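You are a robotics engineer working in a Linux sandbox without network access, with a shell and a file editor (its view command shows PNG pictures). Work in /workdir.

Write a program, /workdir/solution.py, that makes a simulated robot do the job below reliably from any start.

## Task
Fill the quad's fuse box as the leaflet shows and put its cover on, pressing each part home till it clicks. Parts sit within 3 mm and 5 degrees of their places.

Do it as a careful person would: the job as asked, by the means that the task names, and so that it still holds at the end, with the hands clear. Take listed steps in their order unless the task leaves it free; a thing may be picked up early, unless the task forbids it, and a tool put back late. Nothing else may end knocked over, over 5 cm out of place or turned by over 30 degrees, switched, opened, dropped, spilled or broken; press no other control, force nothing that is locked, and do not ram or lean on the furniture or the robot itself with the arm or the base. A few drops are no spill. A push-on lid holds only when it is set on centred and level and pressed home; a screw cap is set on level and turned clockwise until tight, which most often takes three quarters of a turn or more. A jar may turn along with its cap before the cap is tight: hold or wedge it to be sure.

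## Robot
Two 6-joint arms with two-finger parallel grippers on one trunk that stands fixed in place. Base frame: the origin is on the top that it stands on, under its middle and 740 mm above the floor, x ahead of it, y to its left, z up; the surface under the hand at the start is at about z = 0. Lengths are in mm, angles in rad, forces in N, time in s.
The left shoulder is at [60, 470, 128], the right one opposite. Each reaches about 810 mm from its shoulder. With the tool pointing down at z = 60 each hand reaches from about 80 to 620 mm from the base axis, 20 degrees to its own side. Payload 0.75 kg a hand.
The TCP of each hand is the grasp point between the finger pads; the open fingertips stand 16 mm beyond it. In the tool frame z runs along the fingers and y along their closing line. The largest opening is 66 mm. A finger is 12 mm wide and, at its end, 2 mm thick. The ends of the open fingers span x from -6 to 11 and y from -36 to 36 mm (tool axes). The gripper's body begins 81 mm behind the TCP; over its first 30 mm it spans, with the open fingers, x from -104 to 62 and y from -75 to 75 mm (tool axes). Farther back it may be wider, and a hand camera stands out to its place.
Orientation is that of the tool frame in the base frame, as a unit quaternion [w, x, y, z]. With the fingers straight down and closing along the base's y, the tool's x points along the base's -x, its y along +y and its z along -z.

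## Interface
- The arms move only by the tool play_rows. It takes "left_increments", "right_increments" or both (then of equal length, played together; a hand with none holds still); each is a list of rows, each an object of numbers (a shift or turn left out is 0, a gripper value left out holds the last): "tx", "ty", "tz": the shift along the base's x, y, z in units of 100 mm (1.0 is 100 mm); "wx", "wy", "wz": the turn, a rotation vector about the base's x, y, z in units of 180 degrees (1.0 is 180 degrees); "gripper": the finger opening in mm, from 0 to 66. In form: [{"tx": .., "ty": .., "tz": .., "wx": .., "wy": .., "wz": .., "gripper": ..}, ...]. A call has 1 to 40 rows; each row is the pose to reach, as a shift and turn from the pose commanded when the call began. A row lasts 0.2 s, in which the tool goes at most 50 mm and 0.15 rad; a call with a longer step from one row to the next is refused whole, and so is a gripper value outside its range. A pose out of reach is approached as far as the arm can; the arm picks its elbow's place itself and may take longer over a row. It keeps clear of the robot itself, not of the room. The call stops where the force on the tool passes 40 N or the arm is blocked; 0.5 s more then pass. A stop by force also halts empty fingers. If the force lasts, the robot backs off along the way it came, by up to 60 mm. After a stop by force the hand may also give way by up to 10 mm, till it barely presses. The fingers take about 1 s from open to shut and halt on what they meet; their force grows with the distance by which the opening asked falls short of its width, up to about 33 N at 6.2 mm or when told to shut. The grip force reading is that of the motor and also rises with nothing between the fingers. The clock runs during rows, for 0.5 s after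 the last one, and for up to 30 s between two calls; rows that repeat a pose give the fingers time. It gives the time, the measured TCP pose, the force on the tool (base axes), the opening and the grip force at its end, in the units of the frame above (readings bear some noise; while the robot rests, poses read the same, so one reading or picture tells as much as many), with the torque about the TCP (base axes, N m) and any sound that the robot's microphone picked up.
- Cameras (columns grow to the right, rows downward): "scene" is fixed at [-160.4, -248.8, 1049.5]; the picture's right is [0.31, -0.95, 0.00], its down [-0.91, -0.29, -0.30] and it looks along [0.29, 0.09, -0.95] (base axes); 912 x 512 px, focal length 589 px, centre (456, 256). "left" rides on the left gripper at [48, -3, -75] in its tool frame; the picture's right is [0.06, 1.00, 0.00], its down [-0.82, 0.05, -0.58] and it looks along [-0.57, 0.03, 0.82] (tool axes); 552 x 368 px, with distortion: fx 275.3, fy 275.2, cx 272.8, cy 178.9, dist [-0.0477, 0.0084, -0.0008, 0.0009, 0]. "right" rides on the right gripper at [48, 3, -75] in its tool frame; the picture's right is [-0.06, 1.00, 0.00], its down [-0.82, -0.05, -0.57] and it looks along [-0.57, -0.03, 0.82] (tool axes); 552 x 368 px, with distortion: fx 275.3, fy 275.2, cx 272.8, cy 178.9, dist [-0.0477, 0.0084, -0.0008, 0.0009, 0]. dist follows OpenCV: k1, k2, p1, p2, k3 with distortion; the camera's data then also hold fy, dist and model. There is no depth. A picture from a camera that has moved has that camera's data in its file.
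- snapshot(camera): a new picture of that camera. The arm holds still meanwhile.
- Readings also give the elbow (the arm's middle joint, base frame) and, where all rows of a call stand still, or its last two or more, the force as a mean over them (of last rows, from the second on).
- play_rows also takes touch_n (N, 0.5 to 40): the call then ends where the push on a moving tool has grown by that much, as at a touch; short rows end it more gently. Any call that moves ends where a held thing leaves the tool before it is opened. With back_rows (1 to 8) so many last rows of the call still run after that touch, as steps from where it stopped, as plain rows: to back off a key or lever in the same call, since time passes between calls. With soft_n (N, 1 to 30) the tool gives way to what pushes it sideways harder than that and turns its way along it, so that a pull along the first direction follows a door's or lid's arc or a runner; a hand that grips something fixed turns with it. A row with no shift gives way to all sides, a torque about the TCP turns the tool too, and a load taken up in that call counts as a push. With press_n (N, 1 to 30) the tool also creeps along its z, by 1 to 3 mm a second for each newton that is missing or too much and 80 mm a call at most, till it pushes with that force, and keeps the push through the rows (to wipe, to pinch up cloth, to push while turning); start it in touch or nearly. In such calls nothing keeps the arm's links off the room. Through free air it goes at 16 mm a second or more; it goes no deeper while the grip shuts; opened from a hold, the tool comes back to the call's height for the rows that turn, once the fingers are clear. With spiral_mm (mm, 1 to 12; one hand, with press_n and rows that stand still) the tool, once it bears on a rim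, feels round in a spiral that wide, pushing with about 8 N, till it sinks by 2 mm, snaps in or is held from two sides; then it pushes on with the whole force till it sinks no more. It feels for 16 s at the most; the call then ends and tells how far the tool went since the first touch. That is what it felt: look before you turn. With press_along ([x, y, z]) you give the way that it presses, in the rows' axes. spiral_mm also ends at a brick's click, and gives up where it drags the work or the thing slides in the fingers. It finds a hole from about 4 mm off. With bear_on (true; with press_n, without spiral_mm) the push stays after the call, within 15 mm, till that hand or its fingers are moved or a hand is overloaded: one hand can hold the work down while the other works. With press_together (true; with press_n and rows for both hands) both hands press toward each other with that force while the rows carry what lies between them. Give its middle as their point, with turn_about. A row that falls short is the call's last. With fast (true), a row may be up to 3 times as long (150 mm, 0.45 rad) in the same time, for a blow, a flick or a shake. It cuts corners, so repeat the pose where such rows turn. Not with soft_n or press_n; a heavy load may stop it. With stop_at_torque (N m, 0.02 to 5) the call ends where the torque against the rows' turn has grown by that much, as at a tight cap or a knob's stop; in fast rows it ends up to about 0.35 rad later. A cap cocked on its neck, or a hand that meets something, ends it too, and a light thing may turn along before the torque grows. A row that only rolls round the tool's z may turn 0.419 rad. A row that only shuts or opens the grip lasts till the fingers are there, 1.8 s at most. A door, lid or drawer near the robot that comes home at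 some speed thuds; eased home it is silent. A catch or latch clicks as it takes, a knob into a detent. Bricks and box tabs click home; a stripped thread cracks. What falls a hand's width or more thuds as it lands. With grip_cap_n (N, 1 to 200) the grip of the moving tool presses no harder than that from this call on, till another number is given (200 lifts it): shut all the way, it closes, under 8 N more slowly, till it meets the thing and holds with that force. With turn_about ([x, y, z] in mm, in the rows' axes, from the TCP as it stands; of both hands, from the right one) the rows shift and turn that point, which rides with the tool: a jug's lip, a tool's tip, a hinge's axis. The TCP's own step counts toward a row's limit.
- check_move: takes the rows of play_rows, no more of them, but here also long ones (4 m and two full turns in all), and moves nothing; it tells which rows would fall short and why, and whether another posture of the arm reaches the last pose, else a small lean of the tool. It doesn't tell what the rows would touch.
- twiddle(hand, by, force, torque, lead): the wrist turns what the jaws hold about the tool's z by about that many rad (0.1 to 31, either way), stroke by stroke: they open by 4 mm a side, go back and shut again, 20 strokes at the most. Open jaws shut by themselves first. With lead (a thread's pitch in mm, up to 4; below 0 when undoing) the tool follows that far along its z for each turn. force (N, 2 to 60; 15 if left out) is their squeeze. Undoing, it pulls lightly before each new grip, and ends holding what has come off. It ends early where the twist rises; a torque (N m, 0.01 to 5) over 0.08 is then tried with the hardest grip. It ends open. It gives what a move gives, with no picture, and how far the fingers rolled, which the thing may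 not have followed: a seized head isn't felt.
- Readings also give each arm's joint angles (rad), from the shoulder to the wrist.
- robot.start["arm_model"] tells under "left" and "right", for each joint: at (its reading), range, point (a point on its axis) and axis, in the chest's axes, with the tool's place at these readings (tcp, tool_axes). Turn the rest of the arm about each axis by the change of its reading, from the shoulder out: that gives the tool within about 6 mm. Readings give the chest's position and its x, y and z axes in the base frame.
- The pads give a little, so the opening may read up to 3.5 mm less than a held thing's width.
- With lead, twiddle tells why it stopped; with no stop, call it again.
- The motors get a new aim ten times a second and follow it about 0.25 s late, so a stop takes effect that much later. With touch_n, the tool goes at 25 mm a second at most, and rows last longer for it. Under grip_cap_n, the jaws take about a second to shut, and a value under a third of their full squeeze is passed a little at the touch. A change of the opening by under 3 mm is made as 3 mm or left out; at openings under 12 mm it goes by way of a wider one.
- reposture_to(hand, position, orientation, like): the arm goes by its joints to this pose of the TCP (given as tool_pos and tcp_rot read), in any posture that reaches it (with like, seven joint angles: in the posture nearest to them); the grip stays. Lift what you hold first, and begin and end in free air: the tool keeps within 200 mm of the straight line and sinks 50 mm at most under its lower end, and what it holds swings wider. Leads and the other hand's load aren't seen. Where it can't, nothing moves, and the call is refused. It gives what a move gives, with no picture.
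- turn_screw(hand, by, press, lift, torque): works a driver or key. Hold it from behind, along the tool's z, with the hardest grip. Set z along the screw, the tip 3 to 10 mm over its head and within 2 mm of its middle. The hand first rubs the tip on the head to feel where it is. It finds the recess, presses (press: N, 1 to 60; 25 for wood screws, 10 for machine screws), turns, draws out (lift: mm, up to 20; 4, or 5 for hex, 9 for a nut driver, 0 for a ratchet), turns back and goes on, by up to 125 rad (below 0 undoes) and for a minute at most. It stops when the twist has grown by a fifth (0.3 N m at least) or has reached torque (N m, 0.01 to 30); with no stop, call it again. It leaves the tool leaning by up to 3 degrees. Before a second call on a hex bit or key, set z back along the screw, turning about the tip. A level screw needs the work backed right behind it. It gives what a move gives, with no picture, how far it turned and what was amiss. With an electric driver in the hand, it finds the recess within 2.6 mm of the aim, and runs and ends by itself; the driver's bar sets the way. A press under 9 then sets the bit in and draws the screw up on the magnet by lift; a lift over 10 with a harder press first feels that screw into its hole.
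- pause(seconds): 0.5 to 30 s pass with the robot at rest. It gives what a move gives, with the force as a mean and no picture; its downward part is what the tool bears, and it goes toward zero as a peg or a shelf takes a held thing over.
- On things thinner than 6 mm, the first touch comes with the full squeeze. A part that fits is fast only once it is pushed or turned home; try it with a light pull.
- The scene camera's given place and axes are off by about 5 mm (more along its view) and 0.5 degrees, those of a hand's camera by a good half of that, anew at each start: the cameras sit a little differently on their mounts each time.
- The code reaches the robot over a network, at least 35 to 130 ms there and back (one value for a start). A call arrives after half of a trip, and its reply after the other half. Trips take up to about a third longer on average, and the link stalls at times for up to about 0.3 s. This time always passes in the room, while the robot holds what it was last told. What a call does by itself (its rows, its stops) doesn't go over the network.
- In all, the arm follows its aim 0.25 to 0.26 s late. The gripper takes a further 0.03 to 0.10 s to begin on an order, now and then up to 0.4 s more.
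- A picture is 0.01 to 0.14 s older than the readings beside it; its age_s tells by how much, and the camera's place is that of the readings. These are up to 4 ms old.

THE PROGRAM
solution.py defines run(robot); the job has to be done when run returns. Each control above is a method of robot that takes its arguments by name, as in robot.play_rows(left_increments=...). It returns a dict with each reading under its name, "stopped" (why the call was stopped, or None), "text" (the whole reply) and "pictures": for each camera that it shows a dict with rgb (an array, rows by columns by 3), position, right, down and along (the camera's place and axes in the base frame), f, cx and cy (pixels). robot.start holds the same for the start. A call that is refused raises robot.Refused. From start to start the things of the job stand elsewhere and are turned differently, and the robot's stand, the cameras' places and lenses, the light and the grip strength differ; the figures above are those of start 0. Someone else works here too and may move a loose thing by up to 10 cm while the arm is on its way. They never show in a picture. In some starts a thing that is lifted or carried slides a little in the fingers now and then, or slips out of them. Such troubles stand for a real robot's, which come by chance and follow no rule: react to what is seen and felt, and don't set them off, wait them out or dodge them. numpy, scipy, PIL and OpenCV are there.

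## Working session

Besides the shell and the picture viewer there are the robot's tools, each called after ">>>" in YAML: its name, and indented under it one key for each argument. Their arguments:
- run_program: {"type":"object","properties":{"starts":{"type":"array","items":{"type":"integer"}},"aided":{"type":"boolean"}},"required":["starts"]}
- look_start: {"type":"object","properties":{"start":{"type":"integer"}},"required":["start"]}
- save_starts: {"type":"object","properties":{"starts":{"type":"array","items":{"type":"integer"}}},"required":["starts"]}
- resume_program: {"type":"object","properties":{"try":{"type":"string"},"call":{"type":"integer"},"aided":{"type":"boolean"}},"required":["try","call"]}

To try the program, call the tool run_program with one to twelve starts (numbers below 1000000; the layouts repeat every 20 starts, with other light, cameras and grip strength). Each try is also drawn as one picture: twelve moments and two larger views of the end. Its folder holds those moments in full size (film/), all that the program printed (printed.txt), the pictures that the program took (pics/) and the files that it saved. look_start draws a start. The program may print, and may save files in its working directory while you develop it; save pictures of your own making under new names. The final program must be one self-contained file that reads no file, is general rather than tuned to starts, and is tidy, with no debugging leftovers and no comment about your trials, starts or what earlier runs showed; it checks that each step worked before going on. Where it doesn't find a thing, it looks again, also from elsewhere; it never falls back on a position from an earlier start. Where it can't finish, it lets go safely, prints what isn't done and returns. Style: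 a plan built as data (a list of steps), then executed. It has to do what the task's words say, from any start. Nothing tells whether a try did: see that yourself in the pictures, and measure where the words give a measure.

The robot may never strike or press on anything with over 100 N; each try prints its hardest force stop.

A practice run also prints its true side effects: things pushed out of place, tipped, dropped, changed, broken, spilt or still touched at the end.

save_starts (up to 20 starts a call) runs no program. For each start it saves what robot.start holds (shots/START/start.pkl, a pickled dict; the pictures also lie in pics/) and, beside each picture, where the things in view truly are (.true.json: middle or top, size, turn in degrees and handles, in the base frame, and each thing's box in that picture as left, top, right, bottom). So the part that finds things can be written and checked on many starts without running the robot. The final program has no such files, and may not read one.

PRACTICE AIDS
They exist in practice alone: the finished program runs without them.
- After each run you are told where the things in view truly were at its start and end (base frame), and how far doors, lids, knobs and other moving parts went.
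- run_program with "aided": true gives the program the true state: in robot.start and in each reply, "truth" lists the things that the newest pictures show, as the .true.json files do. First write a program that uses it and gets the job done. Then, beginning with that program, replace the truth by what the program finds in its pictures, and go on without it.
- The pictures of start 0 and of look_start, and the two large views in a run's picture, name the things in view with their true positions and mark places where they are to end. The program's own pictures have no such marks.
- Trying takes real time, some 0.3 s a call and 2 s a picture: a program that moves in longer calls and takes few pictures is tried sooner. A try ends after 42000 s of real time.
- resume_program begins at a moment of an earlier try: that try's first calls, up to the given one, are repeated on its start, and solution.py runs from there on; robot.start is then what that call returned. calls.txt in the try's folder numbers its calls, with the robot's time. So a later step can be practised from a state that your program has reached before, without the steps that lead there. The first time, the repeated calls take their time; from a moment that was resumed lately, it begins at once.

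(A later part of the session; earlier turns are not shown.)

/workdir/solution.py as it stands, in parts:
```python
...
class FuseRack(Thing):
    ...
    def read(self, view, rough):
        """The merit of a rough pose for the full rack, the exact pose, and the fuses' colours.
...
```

>>> run_program:
  starts: [1233,1234,1235,1236,1237,1238,1239,1240,1241,1242,1243,1244]

```text
start 1233: the program ran to its end; ended at 730 s after 478 calls; force stops 0; side effects: none; picture: runs/080_start1233/film.png
truly, at the start (base frame, mm): yellow maxi fuse middle [128.0, 100.0, 23.0], turned -90.0 degrees; green maxi fuse middle [128.0, 220.0, 23.0], turned -90.0 degrees; orange maxi fuse middle [128.0, 60.0, 23.0], turned -90.0 degrees; red maxi fuse middle [128.0, 140.0, 23.0], turned -90.0 degrees; blue maxi fuse middle [128.0, 260.0, 23.0], turned -90.0 degrees; cube relay middle [103.0, -281.0, 26.0], turned -90.0 degrees; cube relay middle [103.0, -339.0, 26.0], turned -90.0 degrees; clear fuse cover middle [200.0, -328.0, 23.0], turned -98.0 degrees; fuse box leaflet middle [378.0, -307.0, 133.0], turned -81.0 degrees; white maxi fuse middle [128.0, 180.0, 23.0], turned -90.0 degrees; flashlight middle [438.0, 485.0, 22.0], turned -35.0 degrees
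truly, at the end (base frame, mm): yellow maxi fuse middle [128.0, -47.0, 37.0], turned -90.0 degrees; green maxi fuse middle [129.0, -101.0, 38.0], turned -90.0 degrees; orange maxi fuse middle [128.0, -83.0, 38.0], turned -90.0 degrees; red maxi fuse middle [128.0, -29.0, 38.0], turned -90.0 degrees; blue maxi fuse middle [128.0, -65.0, 38.0], turned -90.0 degrees; cube relay middle [128.0, -128.0, 41.0], turned -90.0 degrees; cube relay middle [128.0, -163.0, 41.0], turned -90.0 degrees; clear fuse cover middle [128.0, -100.0, 40.0], turned -90.0 degrees; fuse box leaflet middle [378.0, -307.0, 133.0], turned -81.0 degrees; flashlight middle [438.0, 485.0, 22.0], turned -35.0 degrees; white maxi fuse middle [128.0, 180.0, 23.0], turned -90.0 degrees
The fuse box is filled and covered.

start 1234: the program ran to its end; ended at 806 s after 495 calls; force stops 0; side effects: none; picture: runs/080_start1234/film.png
truly, at the start (base frame, mm): yellow maxi fuse middle [278.0, 50.0, 23.0], turned -90.0 degrees; green maxi fuse middle [278.0, 170.0, 23.0], turned -90.0 degrees; orange maxi fuse middle [278.0, 10.0, 23.0], turned -90.0 degrees; red maxi fuse middle [278.0, 90.0, 23.0], turned -90.0 degrees; blue maxi fuse middle [278.0, 210.0, 23.0], turned -90.0 degrees; cube relay middle [253.0, -331.0, 26.0], turned -90.0 degrees; cube relay middle [253.0, -389.0, 26.0], turned -90.0 degrees; clear fuse cover middle [323.0, -429.0, 23.0], turned -89.0 degrees; white maxi fuse middle [278.0, 130.0, 23.0], turned -90.0 degrees; fuse box leaflet middle [542.0, -398.0, 133.0], turned -88.0 degrees
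truly, at the end (base frame, mm): yellow maxi fuse middle [279.0, -97.0, 38.0], turned -90.0 degrees; green maxi fuse middle [279.0, -151.0, 38.0], turned -90.0 degrees; orange maxi fuse middle [277.0, -133.0, 38.0], turned -90.0 degrees; red maxi fuse middle [279.0, -79.0, 38.0], turned -90.0 degrees; blue maxi fuse middle [278.0, -115.0, 38.0], turned -90.0 degrees; cube relay middle [278.0, -179.0, 40.0], turned -90.0 degrees; cube relay middle [278.0, -213.0, 40.0], turned -90.0 degrees; clear fuse cover middle [278.0, -150.0, 40.0], turned -90.0 degrees; fuse box leaflet middle [542.0, -398.0, 133.0], turned -88.0 degrees; white maxi fuse middle [278.0, 130.0, 23.0], turned -90.0 degrees
The fuse box is filled and covered.

start 1235: the program ran to its end; ended at 721 s after 463 calls; force stops 0; side effects: none; picture: runs/080_start1235/film.png
truly, at the start (base frame, mm): yellow maxi fuse middle [128.0, 100.0, 23.0], turned -90.0 degrees; green maxi fuse middle [128.0, 220.0, 23.0], turned -90.0 degrees; orange maxi fuse middle [128.0, 60.0, 23.0], turned -90.0 degrees; red maxi fuse middle [128.0, 140.0, 23.0], turned -90.0 degrees; blue maxi fuse middle [128.0, 260.0, 23.0], turned -90.0 degrees; cube relay middle [103.0, -281.0, 26.0], turned -90.0 degrees; cube relay middle [103.0, -339.0, 26.0], turned -90.0 degrees; clear fuse cover middle [198.0, -312.0, 23.0], turned -87.0 degrees; fuse box leaflet middle [389.0, -381.0, 133.0], turned -93.0 degrees; white maxi fuse middle [128.0, 180.0, 23.0], turned -90.0 degrees; flashlight middle [438.0, 485.0, 22.0], turned -35.0 degrees
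truly, at the end (base frame, mm): yellow maxi fuse middle [128.0, -47.0, 38.0], turned -90.0 degrees; green maxi fuse middle [128.0, -101.0, 38.0], turned -90.0 degrees; orange maxi fuse middle [128.0, -83.0, 38.0], turned -90.0 degrees; red maxi fuse middle [129.0, -29.0, 38.0], turned -90.0 degrees; blue maxi fuse middle [129.0, -65.0, 38.0], turned -90.0 degrees; cube relay middle [128.0, -129.0, 40.0], turned -90.0 degrees; cube relay middle [128.0, -163.0, 41.0], turned -89.0 degrees; clear fuse cover middle [128.0, -100.0, 40.0], turned -90.0 degrees; fuse box leaflet middle [389.0, -381.0, 133.0], turned -93.0 degrees; flashlight middle [438.0, 485.0, 22.0], turned -35.0 degrees; white maxi fuse middle [128.0, 180.0, 23.0], turned -90.0 degrees
The fuse box is filled and covered.

start 1236: the program ran to its end; ended at 780 s after 485 calls; force stops 0; side effects: none; picture: runs/080_start1236/film.png
truly, at the start (base frame, mm): yellow maxi fuse middle [278.0, 50.0, 23.0], turned -90.0 degrees; green maxi fuse middle [278.0, 170.0, 23.0], turned -90.0 degrees; orange maxi fuse middle [278.0, 10.0, 23.0], turned -90.0 degrees; red maxi fuse middle [278.0, 90.0, 23.0], turned -90.0 degrees; blue maxi fuse middle [278.0, 210.0, 23.0], turned -90.0 degrees; cube relay middle [253.0, -331.0, 26.0], turned -90.0 degrees; cube relay middle [253.0, -389.0, 26.0], turned -90.0 degrees; clear fuse cover middle [318.0, -385.0, 23.0], turned -93.0 degrees; white maxi fuse middle [278.0, 130.0, 23.0], turned -90.0 degrees; fuse box leaflet middle [515.0, -390.0, 133.0], turned -85.0 degrees
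truly, at the end (base frame, mm): yellow maxi fuse middle [279.0, -97.0, 38.0], turned -90.0 degrees; green maxi fuse middle [279.0, -151.0, 38.0], turned -90.0 degrees; orange maxi fuse middle [278.0, -133.0, 39.0], turned -90.0 degrees; red maxi fuse middle [278.0, -79.0, 38.0], turned -90.0 degrees; blue maxi fuse middle [279.0, -115.0, 38.0], turned -90.0 degrees; cube relay middle [278.0, -179.0, 41.0], turned -90.0 degrees; cube relay middle [278.0, -213.0, 41.0], turned -90.0 degrees; clear fuse cover middle [278.0, -150.0, 40.0], turned -90.0 degrees; fuse box leaflet middle [515.0, -390.0, 133.0], turned -85.0 degrees; white maxi fuse middle [278.0, 130.0, 23.0], turned -90.0 degrees
The fuse box is filled and covered.

start 1237: the program ran to its end; ended at 742 s after 475 calls; force stops 0; side effects: none; picture: runs/080_start1237/film.png
truly, at the start (base frame, mm): yellow maxi fuse middle [128.0, 100.0, 23.0], turned -90.0 degrees; green maxi fuse middle [128.0, 220.0, 23.0], turned -90.0 degrees; orange maxi fuse middle [128.0, 60.0, 23.0], turned -90.0 degrees; red maxi fuse middle [128.0, 140.0, 23.0], turned -90.0 degrees; blue maxi fuse middle [128.0, 260.0, 23.0], turned -90.0 degrees; cube relay middle [103.0, -281.0, 26.0], turned -90.0 degrees; cube relay middle [103.0, -339.0, 26.0], turned -90.0 degrees; clear fuse cover middle [210.0, -322.0, 23.0], turned -101.0 degrees; fuse box leaflet middle [396.0, -373.0, 133.0], turned -94.0 degrees; white maxi fuse middle [128.0, 180.0, 23.0], turned -90.0 degrees; flashlight middle [438.0, 485.0, 22.0], turned -35.0 degrees
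truly, at the end (base frame, mm): yellow maxi fuse middle [128.0, -47.0, 38.0], turned -90.0 degrees; green maxi fuse middle [129.0, -101.0, 38.0], turned -90.0 degrees; orange maxi fuse middle [129.0, -83.0, 38.0], turned -90.0 degrees; red maxi fuse middle [129.0, -29.0, 38.0], turned -90.0 degrees; blue maxi fuse middle [129.0, -65.0, 38.0], turned -90.0 degrees; cube relay middle [128.0, -129.0, 41.0], turned -90.0 degrees; cube relay middle [128.0, -162.0, 41.0], turned -90.0 degrees; clear fuse cover middle [128.0, -100.0, 40.0], turned -90.0 degrees; fuse box leaflet middle [396.0, -373.0, 133.0], turned -94.0 degrees; flashlight middle [438.0, 485.0, 22.0], turned -35.0 degrees; white maxi fuse middle [128.0, 180.0, 23.0], turned -90.0 degrees
The fuse box is filled and covered.

start 1238: the program ran to its end; ended at 970 s after 640 calls; force stops 0; side effects: none; picture: runs/080_start1238/film.png
truly, at the start (base frame, mm): yellow maxi fuse middle [128.0, 100.0, 23.0], turned -90.0 degrees; green maxi fuse middle [128.0, 220.0, 23.0], turned -90.0 degrees; orange maxi fuse middle [128.0, 60.0, 23.0], turned -90.0 degrees; red maxi fuse middle [128.0, 140.0, 23.0], turned -90.0 degrees; blue maxi fuse middle [128.0, 260.0, 23.0], turned -90.0 degrees; cube relay middle [103.0, -281.0, 26.0], turned -90.0 degrees; cube relay middle [103.0, -339.0, 26.0], turned -90.0 degrees; clear fuse cover middle [194.0, -379.0, 23.0], turned -77.0 degrees; fuse box leaflet middle [396.0, -316.0, 133.0], turned -90.0 degrees; white maxi fuse middle [128.0, 180.0, 23.0], turned -90.0 degrees; flashlight middle [438.0, 485.0, 22.0], turned -35.0 degrees
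truly, at the end (base frame, mm): yellow maxi fuse middle [128.0, -47.0, 37.0], turned -90.0 degrees; green maxi fuse middle [128.0, -101.0, 38.0], turned -90.0 degrees; orange maxi fuse middle [128.0, -83.0, 38.0], turned -90.0 degrees; red maxi fuse middle [128.0, -29.0, 38.0], turned -90.0 degrees; blue maxi fuse middle [129.0, -65.0, 38.0], turned -90.0 degrees; cube relay middle [128.0, -129.0, 40.0], turned -90.0 degrees; cube relay middle [128.0, -163.0, 40.0], turned -90.0 degrees; clear fuse cover middle [128.0, -100.0, 40.0], turned -90.0 degrees; fuse box leaflet middle [396.0, -316.0, 133.0], turned -90.0 degrees; flashlight middle [438.0, 485.0, 22.0], turned -35.0 degrees; white maxi fuse middle [128.0, 180.0, 23.0], turned -90.0 degrees
The fuse box is filled and covered.

start 1239: the program ran to its end; ended at 791 s after 527 calls; force stops 0; side effects: none; picture: runs/080_start1239/film.png
truly, at the start (base frame, mm): yellow maxi fuse middle [128.0, 100.0, 23.0], turned -90.0 degrees; green maxi fuse middle [128.0, 220.0, 23.0], turned -90.0 degrees; orange maxi fuse middle [128.0, 60.0, 23.0], turned -90.0 degrees; red maxi fuse middle [128.0, 140.0, 23.0], turned -90.0 degrees; blue maxi fuse middle [128.0, 260.0, 23.0], turned -90.0 degrees; cube relay middle [103.0, -281.0, 26.0], turned -90.0 degrees; cube relay middle [103.0, -339.0, 26.0], turned -90.0 degrees; clear fuse cover middle [194.0, -374.0, 23.0], turned -85.0 degrees; fuse box leaflet middle [381.0, -296.0, 133.0], turned -99.0 degrees; white maxi fuse middle [128.0, 180.0, 23.0], turned -90.0 degrees; flashlight middle [438.0, 485.0, 22.0], turned -35.0 degrees
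truly, at the end (base frame, mm): yellow maxi fuse middle [128.0, -47.0, 38.0], turned -90.0 degrees; green maxi fuse middle [129.0, -101.0, 38.0], turned -90.0 degrees; orange maxi fuse middle [128.0, -83.0, 38.0], turned -90.0 degrees; red maxi fuse middle [129.0, -29.0, 38.0], turned -90.0 degrees; blue maxi fuse middle [128.0, -65.0, 38.0], turned -90.0 degrees; cube relay middle [128.0, -129.0, 41.0], turned -90.0 degrees; cube relay middle [128.0, -163.0, 40.0], turned -90.0 degrees; clear fuse cover middle [128.0, -100.0, 40.0], turned -90.0 degrees; fuse box leaflet middle [381.0, -296.0, 133.0], turned -99.0 degrees; flashlight middle [438.0, 485.0, 22.0], turned -35.0 degrees; white maxi fuse middle [128.0, 180.0, 23.0], turned -90.0 degrees
The fuse box is filled and covered.

start 1240: the program ran to its end; ended at 889 s after 551 calls; force stops 0; side effects: none; picture: runs/080_start1240/film.png
truly, at the start (base frame, mm): yellow maxi fuse middle [128.0, 100.0, 23.0], turned -90.0 degrees; green maxi fuse middle [128.0, 220.0, 23.0], turned -90.0 degrees; orange maxi fuse middle [128.0, 60.0, 23.0], turned -90.0 degrees; red maxi fuse middle [128.0, 140.0, 23.0], turned -90.0 degrees; blue maxi fuse middle [128.0, 260.0, 23.0], turned -90.0 degrees; cube relay middle [103.0, -281.0, 26.0], turned -90.0 degrees; cube relay middle [103.0, -339.0, 26.0], turned -90.0 degrees; clear fuse cover middle [194.0, -312.0, 23.0], turned -105.0 degrees; fuse box leaflet middle [396.0, -359.0, 133.0], turned -79.0 degrees; white maxi fuse middle [128.0, 180.0, 23.0], turned -90.0 degrees; flashlight middle [438.0, 485.0, 22.0], turned -35.0 degrees
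truly, at the end (base frame, mm): yellow maxi fuse middle [127.0, -47.0, 39.0], turned -90.0 degrees; green maxi fuse middle [128.0, -101.0, 38.0], turned -90.0 degrees; orange maxi fuse middle [127.0, -83.0, 38.0], turned -90.0 degrees; red maxi fuse middle [127.0, -29.0, 38.0], turned -90.0 degrees; blue maxi fuse middle [127.0, -65.0, 38.0], turned -90.0 degrees; cube relay middle [128.0, -129.0, 40.0], turned -90.0 degrees; cube relay middle [128.0, -163.0, 40.0], turned -90.0 degrees; clear fuse cover middle [128.0, -100.0, 40.0], turned -90.0 degrees; fuse box leaflet middle [396.0, -359.0, 133.0], turned -79.0 degrees; flashlight middle [438.0, 485.0, 22.0], turned -35.0 degrees; white maxi fuse middle [128.0, 180.0, 23.0], turned -90.0 degrees
The fuse box is filled and covered.

start 1241: the program ran to its end; ended at 724 s after 475 calls; force stops 0; side effects: none; picture: runs/080_start1241/film.png
truly, at the start (base frame, mm): yellow maxi fuse middle [128.0, 100.0, 23.0], turned -90.0 degrees; green maxi fuse middle [128.0, 220.0, 23.0], turned -90.0 degrees; orange maxi fuse middle [128.0, 60.0, 23.0], turned -90.0 degrees; red maxi fuse middle [128.0, 140.0, 23.0], turned -90.0 degrees; blue maxi fuse middle [128.0, 260.0, 23.0], turned -90.0 degrees; cube relay middle [103.0, -281.0, 26.0], turned -90.0 degrees; cube relay middle [103.0, -339.0, 26.0], turned -90.0 degrees; clear fuse cover middle [215.0, -375.0, 23.0], turned -84.0 degrees; fuse box leaflet middle [383.0, -355.0, 133.0], turned -84.0 degrees; white maxi fuse middle [128.0, 180.0, 23.0], turned -90.0 degrees; flashlight middle [438.0, 485.0, 22.0], turned -35.0 degrees
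truly, at the end (base frame, mm): yellow maxi fuse middle [128.0, -47.0, 38.0], turned -90.0 degrees; green maxi fuse middle [128.0, -101.0, 38.0], turned -90.0 degrees; orange maxi fuse middle [128.0, -83.0, 38.0], turned -90.0 degrees; red maxi fuse middle [128.0, -29.0, 38.0], turned -90.0 degrees; blue maxi fuse middle [128.0, -65.0, 38.0], turned -90.0 degrees; cube relay middle [128.0, -129.0, 40.0], turned -90.0 degrees; cube relay middle [128.0, -163.0, 41.0], turned -90.0 degrees; clear fuse cover middle [128.0, -100.0, 40.0], turned -90.0 degrees; fuse box leaflet middle [383.0, -355.0, 133.0], turned -84.0 degrees; flashlight middle [438.0, 485.0, 22.0], turned -35.0 degrees; white maxi fuse middle [128.0, 180.0, 23.0], turned -90.0 degrees
The fuse box is filled and covered.

start 1242: the program ran to its end; ended at 767 s after 515 calls; force stops 0; side effects: none; picture: runs/080_start1242/film.png
truly, at the start (base frame, mm): yellow maxi fuse middle [128.0, 100.0, 23.0], turned -90.0 degrees; green maxi fuse middle [128.0, 220.0, 23.0], turned -90.0 degrees; orange maxi fuse middle [128.0, 60.0, 23.0], turned -90.0 degrees; red maxi fuse middle [128.0, 140.0, 23.0], turned -90.0 degrees; blue maxi fuse middle [128.0, 260.0, 23.0], turned -90.0 degrees; cube relay middle [103.0, -281.0, 26.0], turned -90.0 degrees; cube relay middle [103.0, -339.0, 26.0], turned -90.0 degrees; clear fuse cover middle [212.0, -307.0, 23.0], turned -95.0 degrees; fuse box leaflet middle [412.0, -336.0, 133.0], turned -76.0 degrees; white maxi fuse middle [128.0, 180.0, 23.0], turned -90.0 degrees; flashlight middle [438.0, 485.0, 22.0], turned -35.0 degrees
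truly, at the end (base frame, mm): yellow maxi fuse middle [128.0, -47.0, 38.0], turned -90.0 degrees; green maxi fuse middle [127.0, -101.0, 38.0], turned -90.0 degrees; orange maxi fuse middle [128.0, -83.0, 37.0], turned -90.0 degrees; red maxi fuse middle [129.0, -29.0, 39.0], turned -90.0 degrees; blue maxi fuse middle [128.0, -65.0, 38.0], turned -90.0 degrees; cube relay middle [128.0, -129.0, 40.0], turned -90.0 degrees; cube relay middle [128.0, -163.0, 40.0], turned -90.0 degrees; clear fuse cover middle [128.0, -100.0, 40.0], turned -90.0 degrees; fuse box leaflet middle [412.0, -336.0, 133.0], turned -76.0 degrees; flashlight middle [438.0, 485.0, 22.0], turned -35.0 degrees; white maxi fuse middle [128.0, 180.0, 23.0], turned -90.0 degrees
The fuse box is filled and covered.

start 1243: the program ran to its end; ended at 732 s after 466 calls; force stops 0; side effects: none; picture: runs/080_start1243/film.png
truly, at the start (base frame, mm): yellow maxi fuse middle [128.0, 100.0, 23.0], turned -90.0 degrees; green maxi fuse middle [128.0, 220.0, 23.0], turned -90.0 degrees; orange maxi fuse middle [128.0, 60.0, 23.0], turned -90.0 degrees; red maxi fuse middle [128.0, 140.0, 23.0], turned -90.0 degrees; blue maxi fuse middle [128.0, 260.0, 23.0], turned -90.0 degrees; cube relay middle [103.0, -281.0, 26.0], turned -90.0 degrees; cube relay middle [103.0, -339.0, 26.0], turned -90.0 degrees; clear fuse cover middle [197.0, -316.0, 23.0], turned -91.0 degrees; fuse box leaflet middle [404.0, -342.0, 133.0], turned -82.0 degrees; white maxi fuse middle [128.0, 180.0, 23.0], turned -90.0 degrees; flashlight middle [438.0, 485.0, 22.0], turned -35.0 degrees
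truly, at the end (base frame, mm): yellow maxi fuse middle [128.0, -47.0, 38.0], turned -90.0 degrees; green maxi fuse middle [127.0, -101.0, 38.0], turned -90.0 degrees; orange maxi fuse middle [128.0, -83.0, 37.0], turned -90.0 degrees; red maxi fuse middle [127.0, -29.0, 38.0], turned -90.0 degrees; blue maxi fuse middle [127.0, -65.0, 38.0], turned -90.0 degrees; cube relay middle [128.0, -129.0, 41.0], turned -90.0 degrees; cube relay middle [128.0, -163.0, 41.0], turned -90.0 degrees; clear fuse cover middle [128.0, -100.0, 40.0], turned -90.0 degrees; fuse box leaflet middle [404.0, -342.0, 133.0], turned -82.0 degrees; flashlight middle [438.0, 485.0, 22.0], turned -35.0 degrees; white maxi fuse middle [128.0, 180.0, 23.0], turned -90.0 degrees
The fuse box is filled and covered.

start 1244: the program ran to its end; ended at 748 s after 469 calls; force stops 0; side effects: none; picture: runs/080_start1244/film.png
truly, at the start (base frame, mm): yellow maxi fuse middle [128.0, 100.0, 23.0], turned -90.0 degrees; green maxi fuse middle [128.0, 220.0, 23.0], turned -90.0 degrees; orange maxi fuse middle [128.0, 60.0, 23.0], turned -90.0 degrees; red maxi fuse middle [128.0, 140.0, 23.0], turned -90.0 degrees; blue maxi fuse middle [128.0, 260.0, 23.0], turned -90.0 degrees; cube relay middle [103.0, -281.0, 26.0], turned -90.0 degrees; cube relay middle [103.0, -339.0, 26.0], turned -90.0 degrees; clear fuse cover middle [209.0, -307.0, 23.0], turned -77.0 degrees; fuse box leaflet middle [423.0, -333.0, 133.0], turned -78.0 degrees; white maxi fuse middle [128.0, 180.0, 23.0], turned -90.0 degrees
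truly, at the end (base frame, mm): yellow maxi fuse middle [127.0, -47.0, 38.0], turned -90.0 degrees; green maxi fuse middle [127.0, -101.0, 38.0], turned -90.0 degrees; orange maxi fuse middle [127.0, -83.0, 38.0], turned -90.0 degrees; red maxi fuse middle [127.0, -29.0, 38.0], turned -90.0 degrees; blue maxi fuse middle [127.0, -65.0, 38.0], turned -90.0 degrees; cube relay middle [128.0, -129.0, 41.0], turned -90.0 degrees; cube relay middle [128.0, -162.0, 41.0], turned -90.0 degrees; clear fuse cover middle [128.0, -100.0, 40.0], turned -90.0 degrees; fuse box leaflet middle [423.0, -333.0, 133.0], turned -78.0 degrees; flashlight middle [438.0, 485.0, 22.0], turned -35.0 degrees; white maxi fuse middle [128.0, 180.0, 23.0], turned -90.0 degrees
The fuse box is filled and covered.
```

```bash
cd /workdir && cmp solution.py final_080.py && echo same && wc -l solution.py && python -c "import ast;ast.parse(open('solution.py').read());print('ok')" && ls runs | tail -15 && ls runs/080_start1238 && grep -n -i -E "thud|slip|left the tool|leaves|drop" runs/080_start12*/calls.txt | head -30; for d in runs/080_start12*; do echo "== $d"; cat $d/printed.txt | head -5; done
```

```text
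same
2048 solution.py
ok
079_start1230
079_start1231
079_start1232
080_start1233
080_start1234
080_start1235
080_start1236
080_start1237
080_start1238
080_start1239
080_start1240
080_start1241
080_start1242
080_start1243
080_start1244
calls.txt
film
film.png
pics
printed.txt
solution.py
== runs/080_start1233
The fuse box is filled and covered.
== runs/080_start1234
The fuse box is filled and covered.
== runs/080_start1235
The fuse box is filled and covered.
== runs/080_start1236
The fuse box is filled and covered.
== runs/080_start1237
The fuse box is filled and covered.
== runs/080_start1238
The fuse box is filled and covered.
== runs/080_start1239
The fuse box is filled and covered.
== runs/080_start1240
The fuse box is filled and covered.
== runs/080_start1241
The fuse box is filled and covered.
== runs/080_start1242
The fuse box is filled and covered.
== runs/080_start1243
The fuse box is filled and covered.
== runs/080_start1244
The fuse box is filled and covered.
```

View /workdir/runs/080_start1238/film.png

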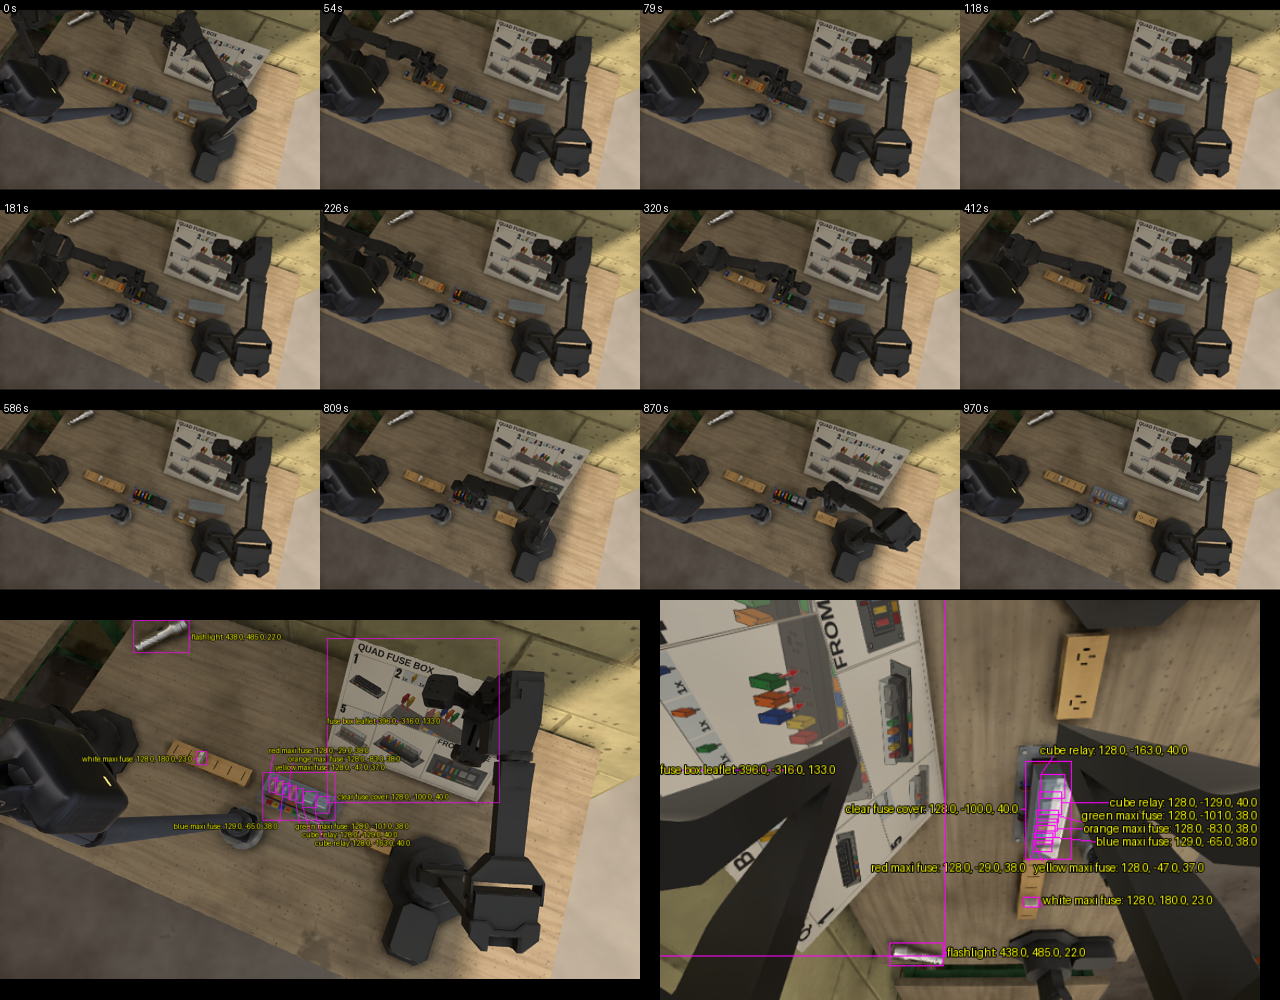

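```bash
cd /workdir && cmp solution.py final_080.py && cmp solution.py runs/080_start1238/solution.py && echo same; head -30 runs/080_start1238/calls.txt | cut -c1-220; for d in runs/080_start12*; do echo "$d $(wc -l < $d/calls.txt) $(tail -1 $d/calls.txt | cut -c1-120)"; done; cat runs/080_start12*/calls.txt | sed -E 's/[-0-9.]+/N/g' | cut -c1-160 | sort | uniq -c | sort -rn | head -40
```

```text
same
1 5.5 s play_rows
2 10.7 s play_rows
3 10.8 s snapshot
4 29.4 s check_move
5 32.2 s play_rows
6 33.2 s play_rows
7 33.3 s snapshot
8 39.8 s check_move
9 43.4 s play_rows
10 44.4 s play_rows
11 44.5 s snapshot
12 54.3 s play_rows
13 55.3 s play_rows
14 55.4 s snapshot
15 57.3 s play_rows
16 58.7 s play_rows
17 58.8 s snapshot
18 61.0 s play_rows
19 61.1 s snapshot
20 63.3 s play_rows
21 64.5 s play_rows
22 65.5 s play_rows
23 66.7 s play_rows
24 68.5 s play_rows
25 68.6 s snapshot
26 71.4 s play_rows
27 72.4 s play_rows
28 73.4 s play_rows
29 73.5 s snapshot
30 79.1 s play_rows
runs/080_start1233 478 478 730.3 s play_rows
runs/080_start1234 495 495 805.8 s play_rows
runs/080_start1235 463 463 720.7 s play_rows
runs/080_start1236 485 485 779.6 s play_rows
runs/080_start1237 475 475 741.9 s play_rows
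runs/080_start1238 640 640 970.1 s play_rows
runs/080_start1239 527 527 790.8 s play_rows
runs/080_start1240 551 551 889.2 s play_rows
runs/080_start1241 475 475 723.9 s play_rows
runs/080_start1242 515 515 767.0 s play_rows
runs/080_start1243 466 466 731.9 s play_rows
runs/080_start1244 469 469 747.9 s play_rows
   4504 N N s play_rows
   1141 N N s snapshot
    394 N N s check_move
```

```bash
cd /workdir && ls runs/080_start1238/pics | wc -l && ls runs/080_start1238/pics | head -12 && ls runs/080_start1238/film && ls src && grep -n "^def \|^class " solution.py | head -150
```

```text
214
000_left.json
000_left.png
000_right.json
000_right.png
000_scene.json
000_scene.png
005_scene.json
005_scene.png
010_left.json
010_left.png
015_left.json
015_left.png
00_0s.png
01_54s.png
02_79s.png
03_118s.png
04_181s.png
05_226s.png
06_320s.png
07_412s.png
08_586s.png
09_809s.png
10_870s.png
11_970s.png
a_core.py
b_edges.py
c_shapes.py
d_arm.py
e_things.py
f_job.py
23:def frame(rot=None, pos=(0, 0, 0)):
31:def shift(x=0.0, y=0.0, z=0.0):
35:def turn(axis, degrees):
39:def inv(pose):
43:def place(pose, points):
47:def twist(vector):
52:def untwist(pose):
56:def heading(pose):
60:def tilt(pose):
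64:def upright(pose, height):
68:def apart(pose, other):
73:def blend(pose, other, share):
77:def deepened(pose, distance):
83:def grid_of(*axes):
89:def reading_pose(reply, side):
96:class View:
147:def sample(image, pixels, border=cv2.BORDER_REPLICATE):
157:def vertex(before, peak, after):
163:def misfits(view, pose, marks):
167:def fit_pose(view, pose, marks, prior, spread, scale):
184:def join(*marks):
196:def block(x, y, z, colour, skip="", radius=0.0):
202:def moved(blocks, y):
206:def solid(blocks):
210:def bounds(blocks):
214:def cast(eye, rays, blocks, inset=0.0):
225:def hidden(eye, points, blocks):
230:def line_points(start, end, step, trim=1.0):
238:def ring(x, y, z, steps=(3, 2), trim=2.5, middle=0.0):
244:def block_edges(view, pose, blocks, step):
283:def edge_frames(view, pose, points, tangents):
291:def edge_marks(view, pose, edges, reach, floor=4.0, sort="step"):
318:def support(marks, misfit, within=1.0):
323:def closeness(marks, misfit):
330:def tones(rgb):
336:def beside(shown, wood):
341:def greyness(view, wood):
346:def bench_tones(view):
352:def free_in(view, points):
360:def blurred(values, weight, sigma):
367:def skin(eye, blocks, blur):
389:def likeness(view, image, poses, points, wanted):
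411:def plain(view, sigma):
422:def twists(vectors):
428:def climb(pose, spread, blurs, scorer_for):
446:def colour_scorer(view, pose, blocks, blur):
458:def match(view, pose, blocks, spread, blurs=(6, 3, 1.5)):
463:def ridges(view, hue, width):
469:def match_lines(view, pose, spread, points, hue):
488:def fitness(view, pose, blocks):
493:def sweep(view, blocks, height, turns, count=3):
524:def bench(x, y, z, colour=WOOD):
546:def fuse(colour):
568:def seated(body):
597:def finger_outline(side, opening):
604:def clearance(tips, opening, pose, blocks):
612:def finger_mask(view, tips, opening, grow=3):
624:def find_fingers(view, guess, opening):
645:def slot_marks(view, pose, reach, blocks):
677:def track(view, pose, prior, spread, blocks, slots=False):
687:def track_part(view, pose, prior, spread, blocks):
699:def tint(view, colour):
706:def outlined(view, pose, blocks, tinted):
715:def find_held(view, prior, tips, body, extras):
736:def striped(view, pose, plain_at=(-5, 10.7)):
745:def fit_stray(view, pose, prior, spread, rest):
759:def find_strays(view):
775:def glare(view):
781:def match_rim(view, pose, spread):
787:def track_cover(view, pose, prior, spread, rim=True):
796:def find_held_cover(view, prior):
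807:def rimmed(view, pose):
818:def plausible(view, pose, lie, wood):
828:def fit_fallen(view, pose, prior, spread, lie, wood):
842:def find_fallen(view, box, wood):
859:def through_cover(view, pose):
867:def read_colours(view, pose):
879:def shade(view, pose, blocks, grow=2):
894:class Stuck(Exception):
898:class Slipped(Stuck):
902:class Awkward(Stuck):
906:class Lost(Stuck):
914:def between(start, goal):
919:def advanced(pose, way):
923:def row_of(way):
927:class Hand:
1094:class Thing:
1135:class Box(Thing):
1159:class FuseRack(Thing):
1199:class RelayRack(Thing):
1216:class Stray(Thing):
1244:class Cover(Thing):
1272:class FallenCover(Thing):
1326:class Job:
2027:def plan():
2040:def run(robot):
```

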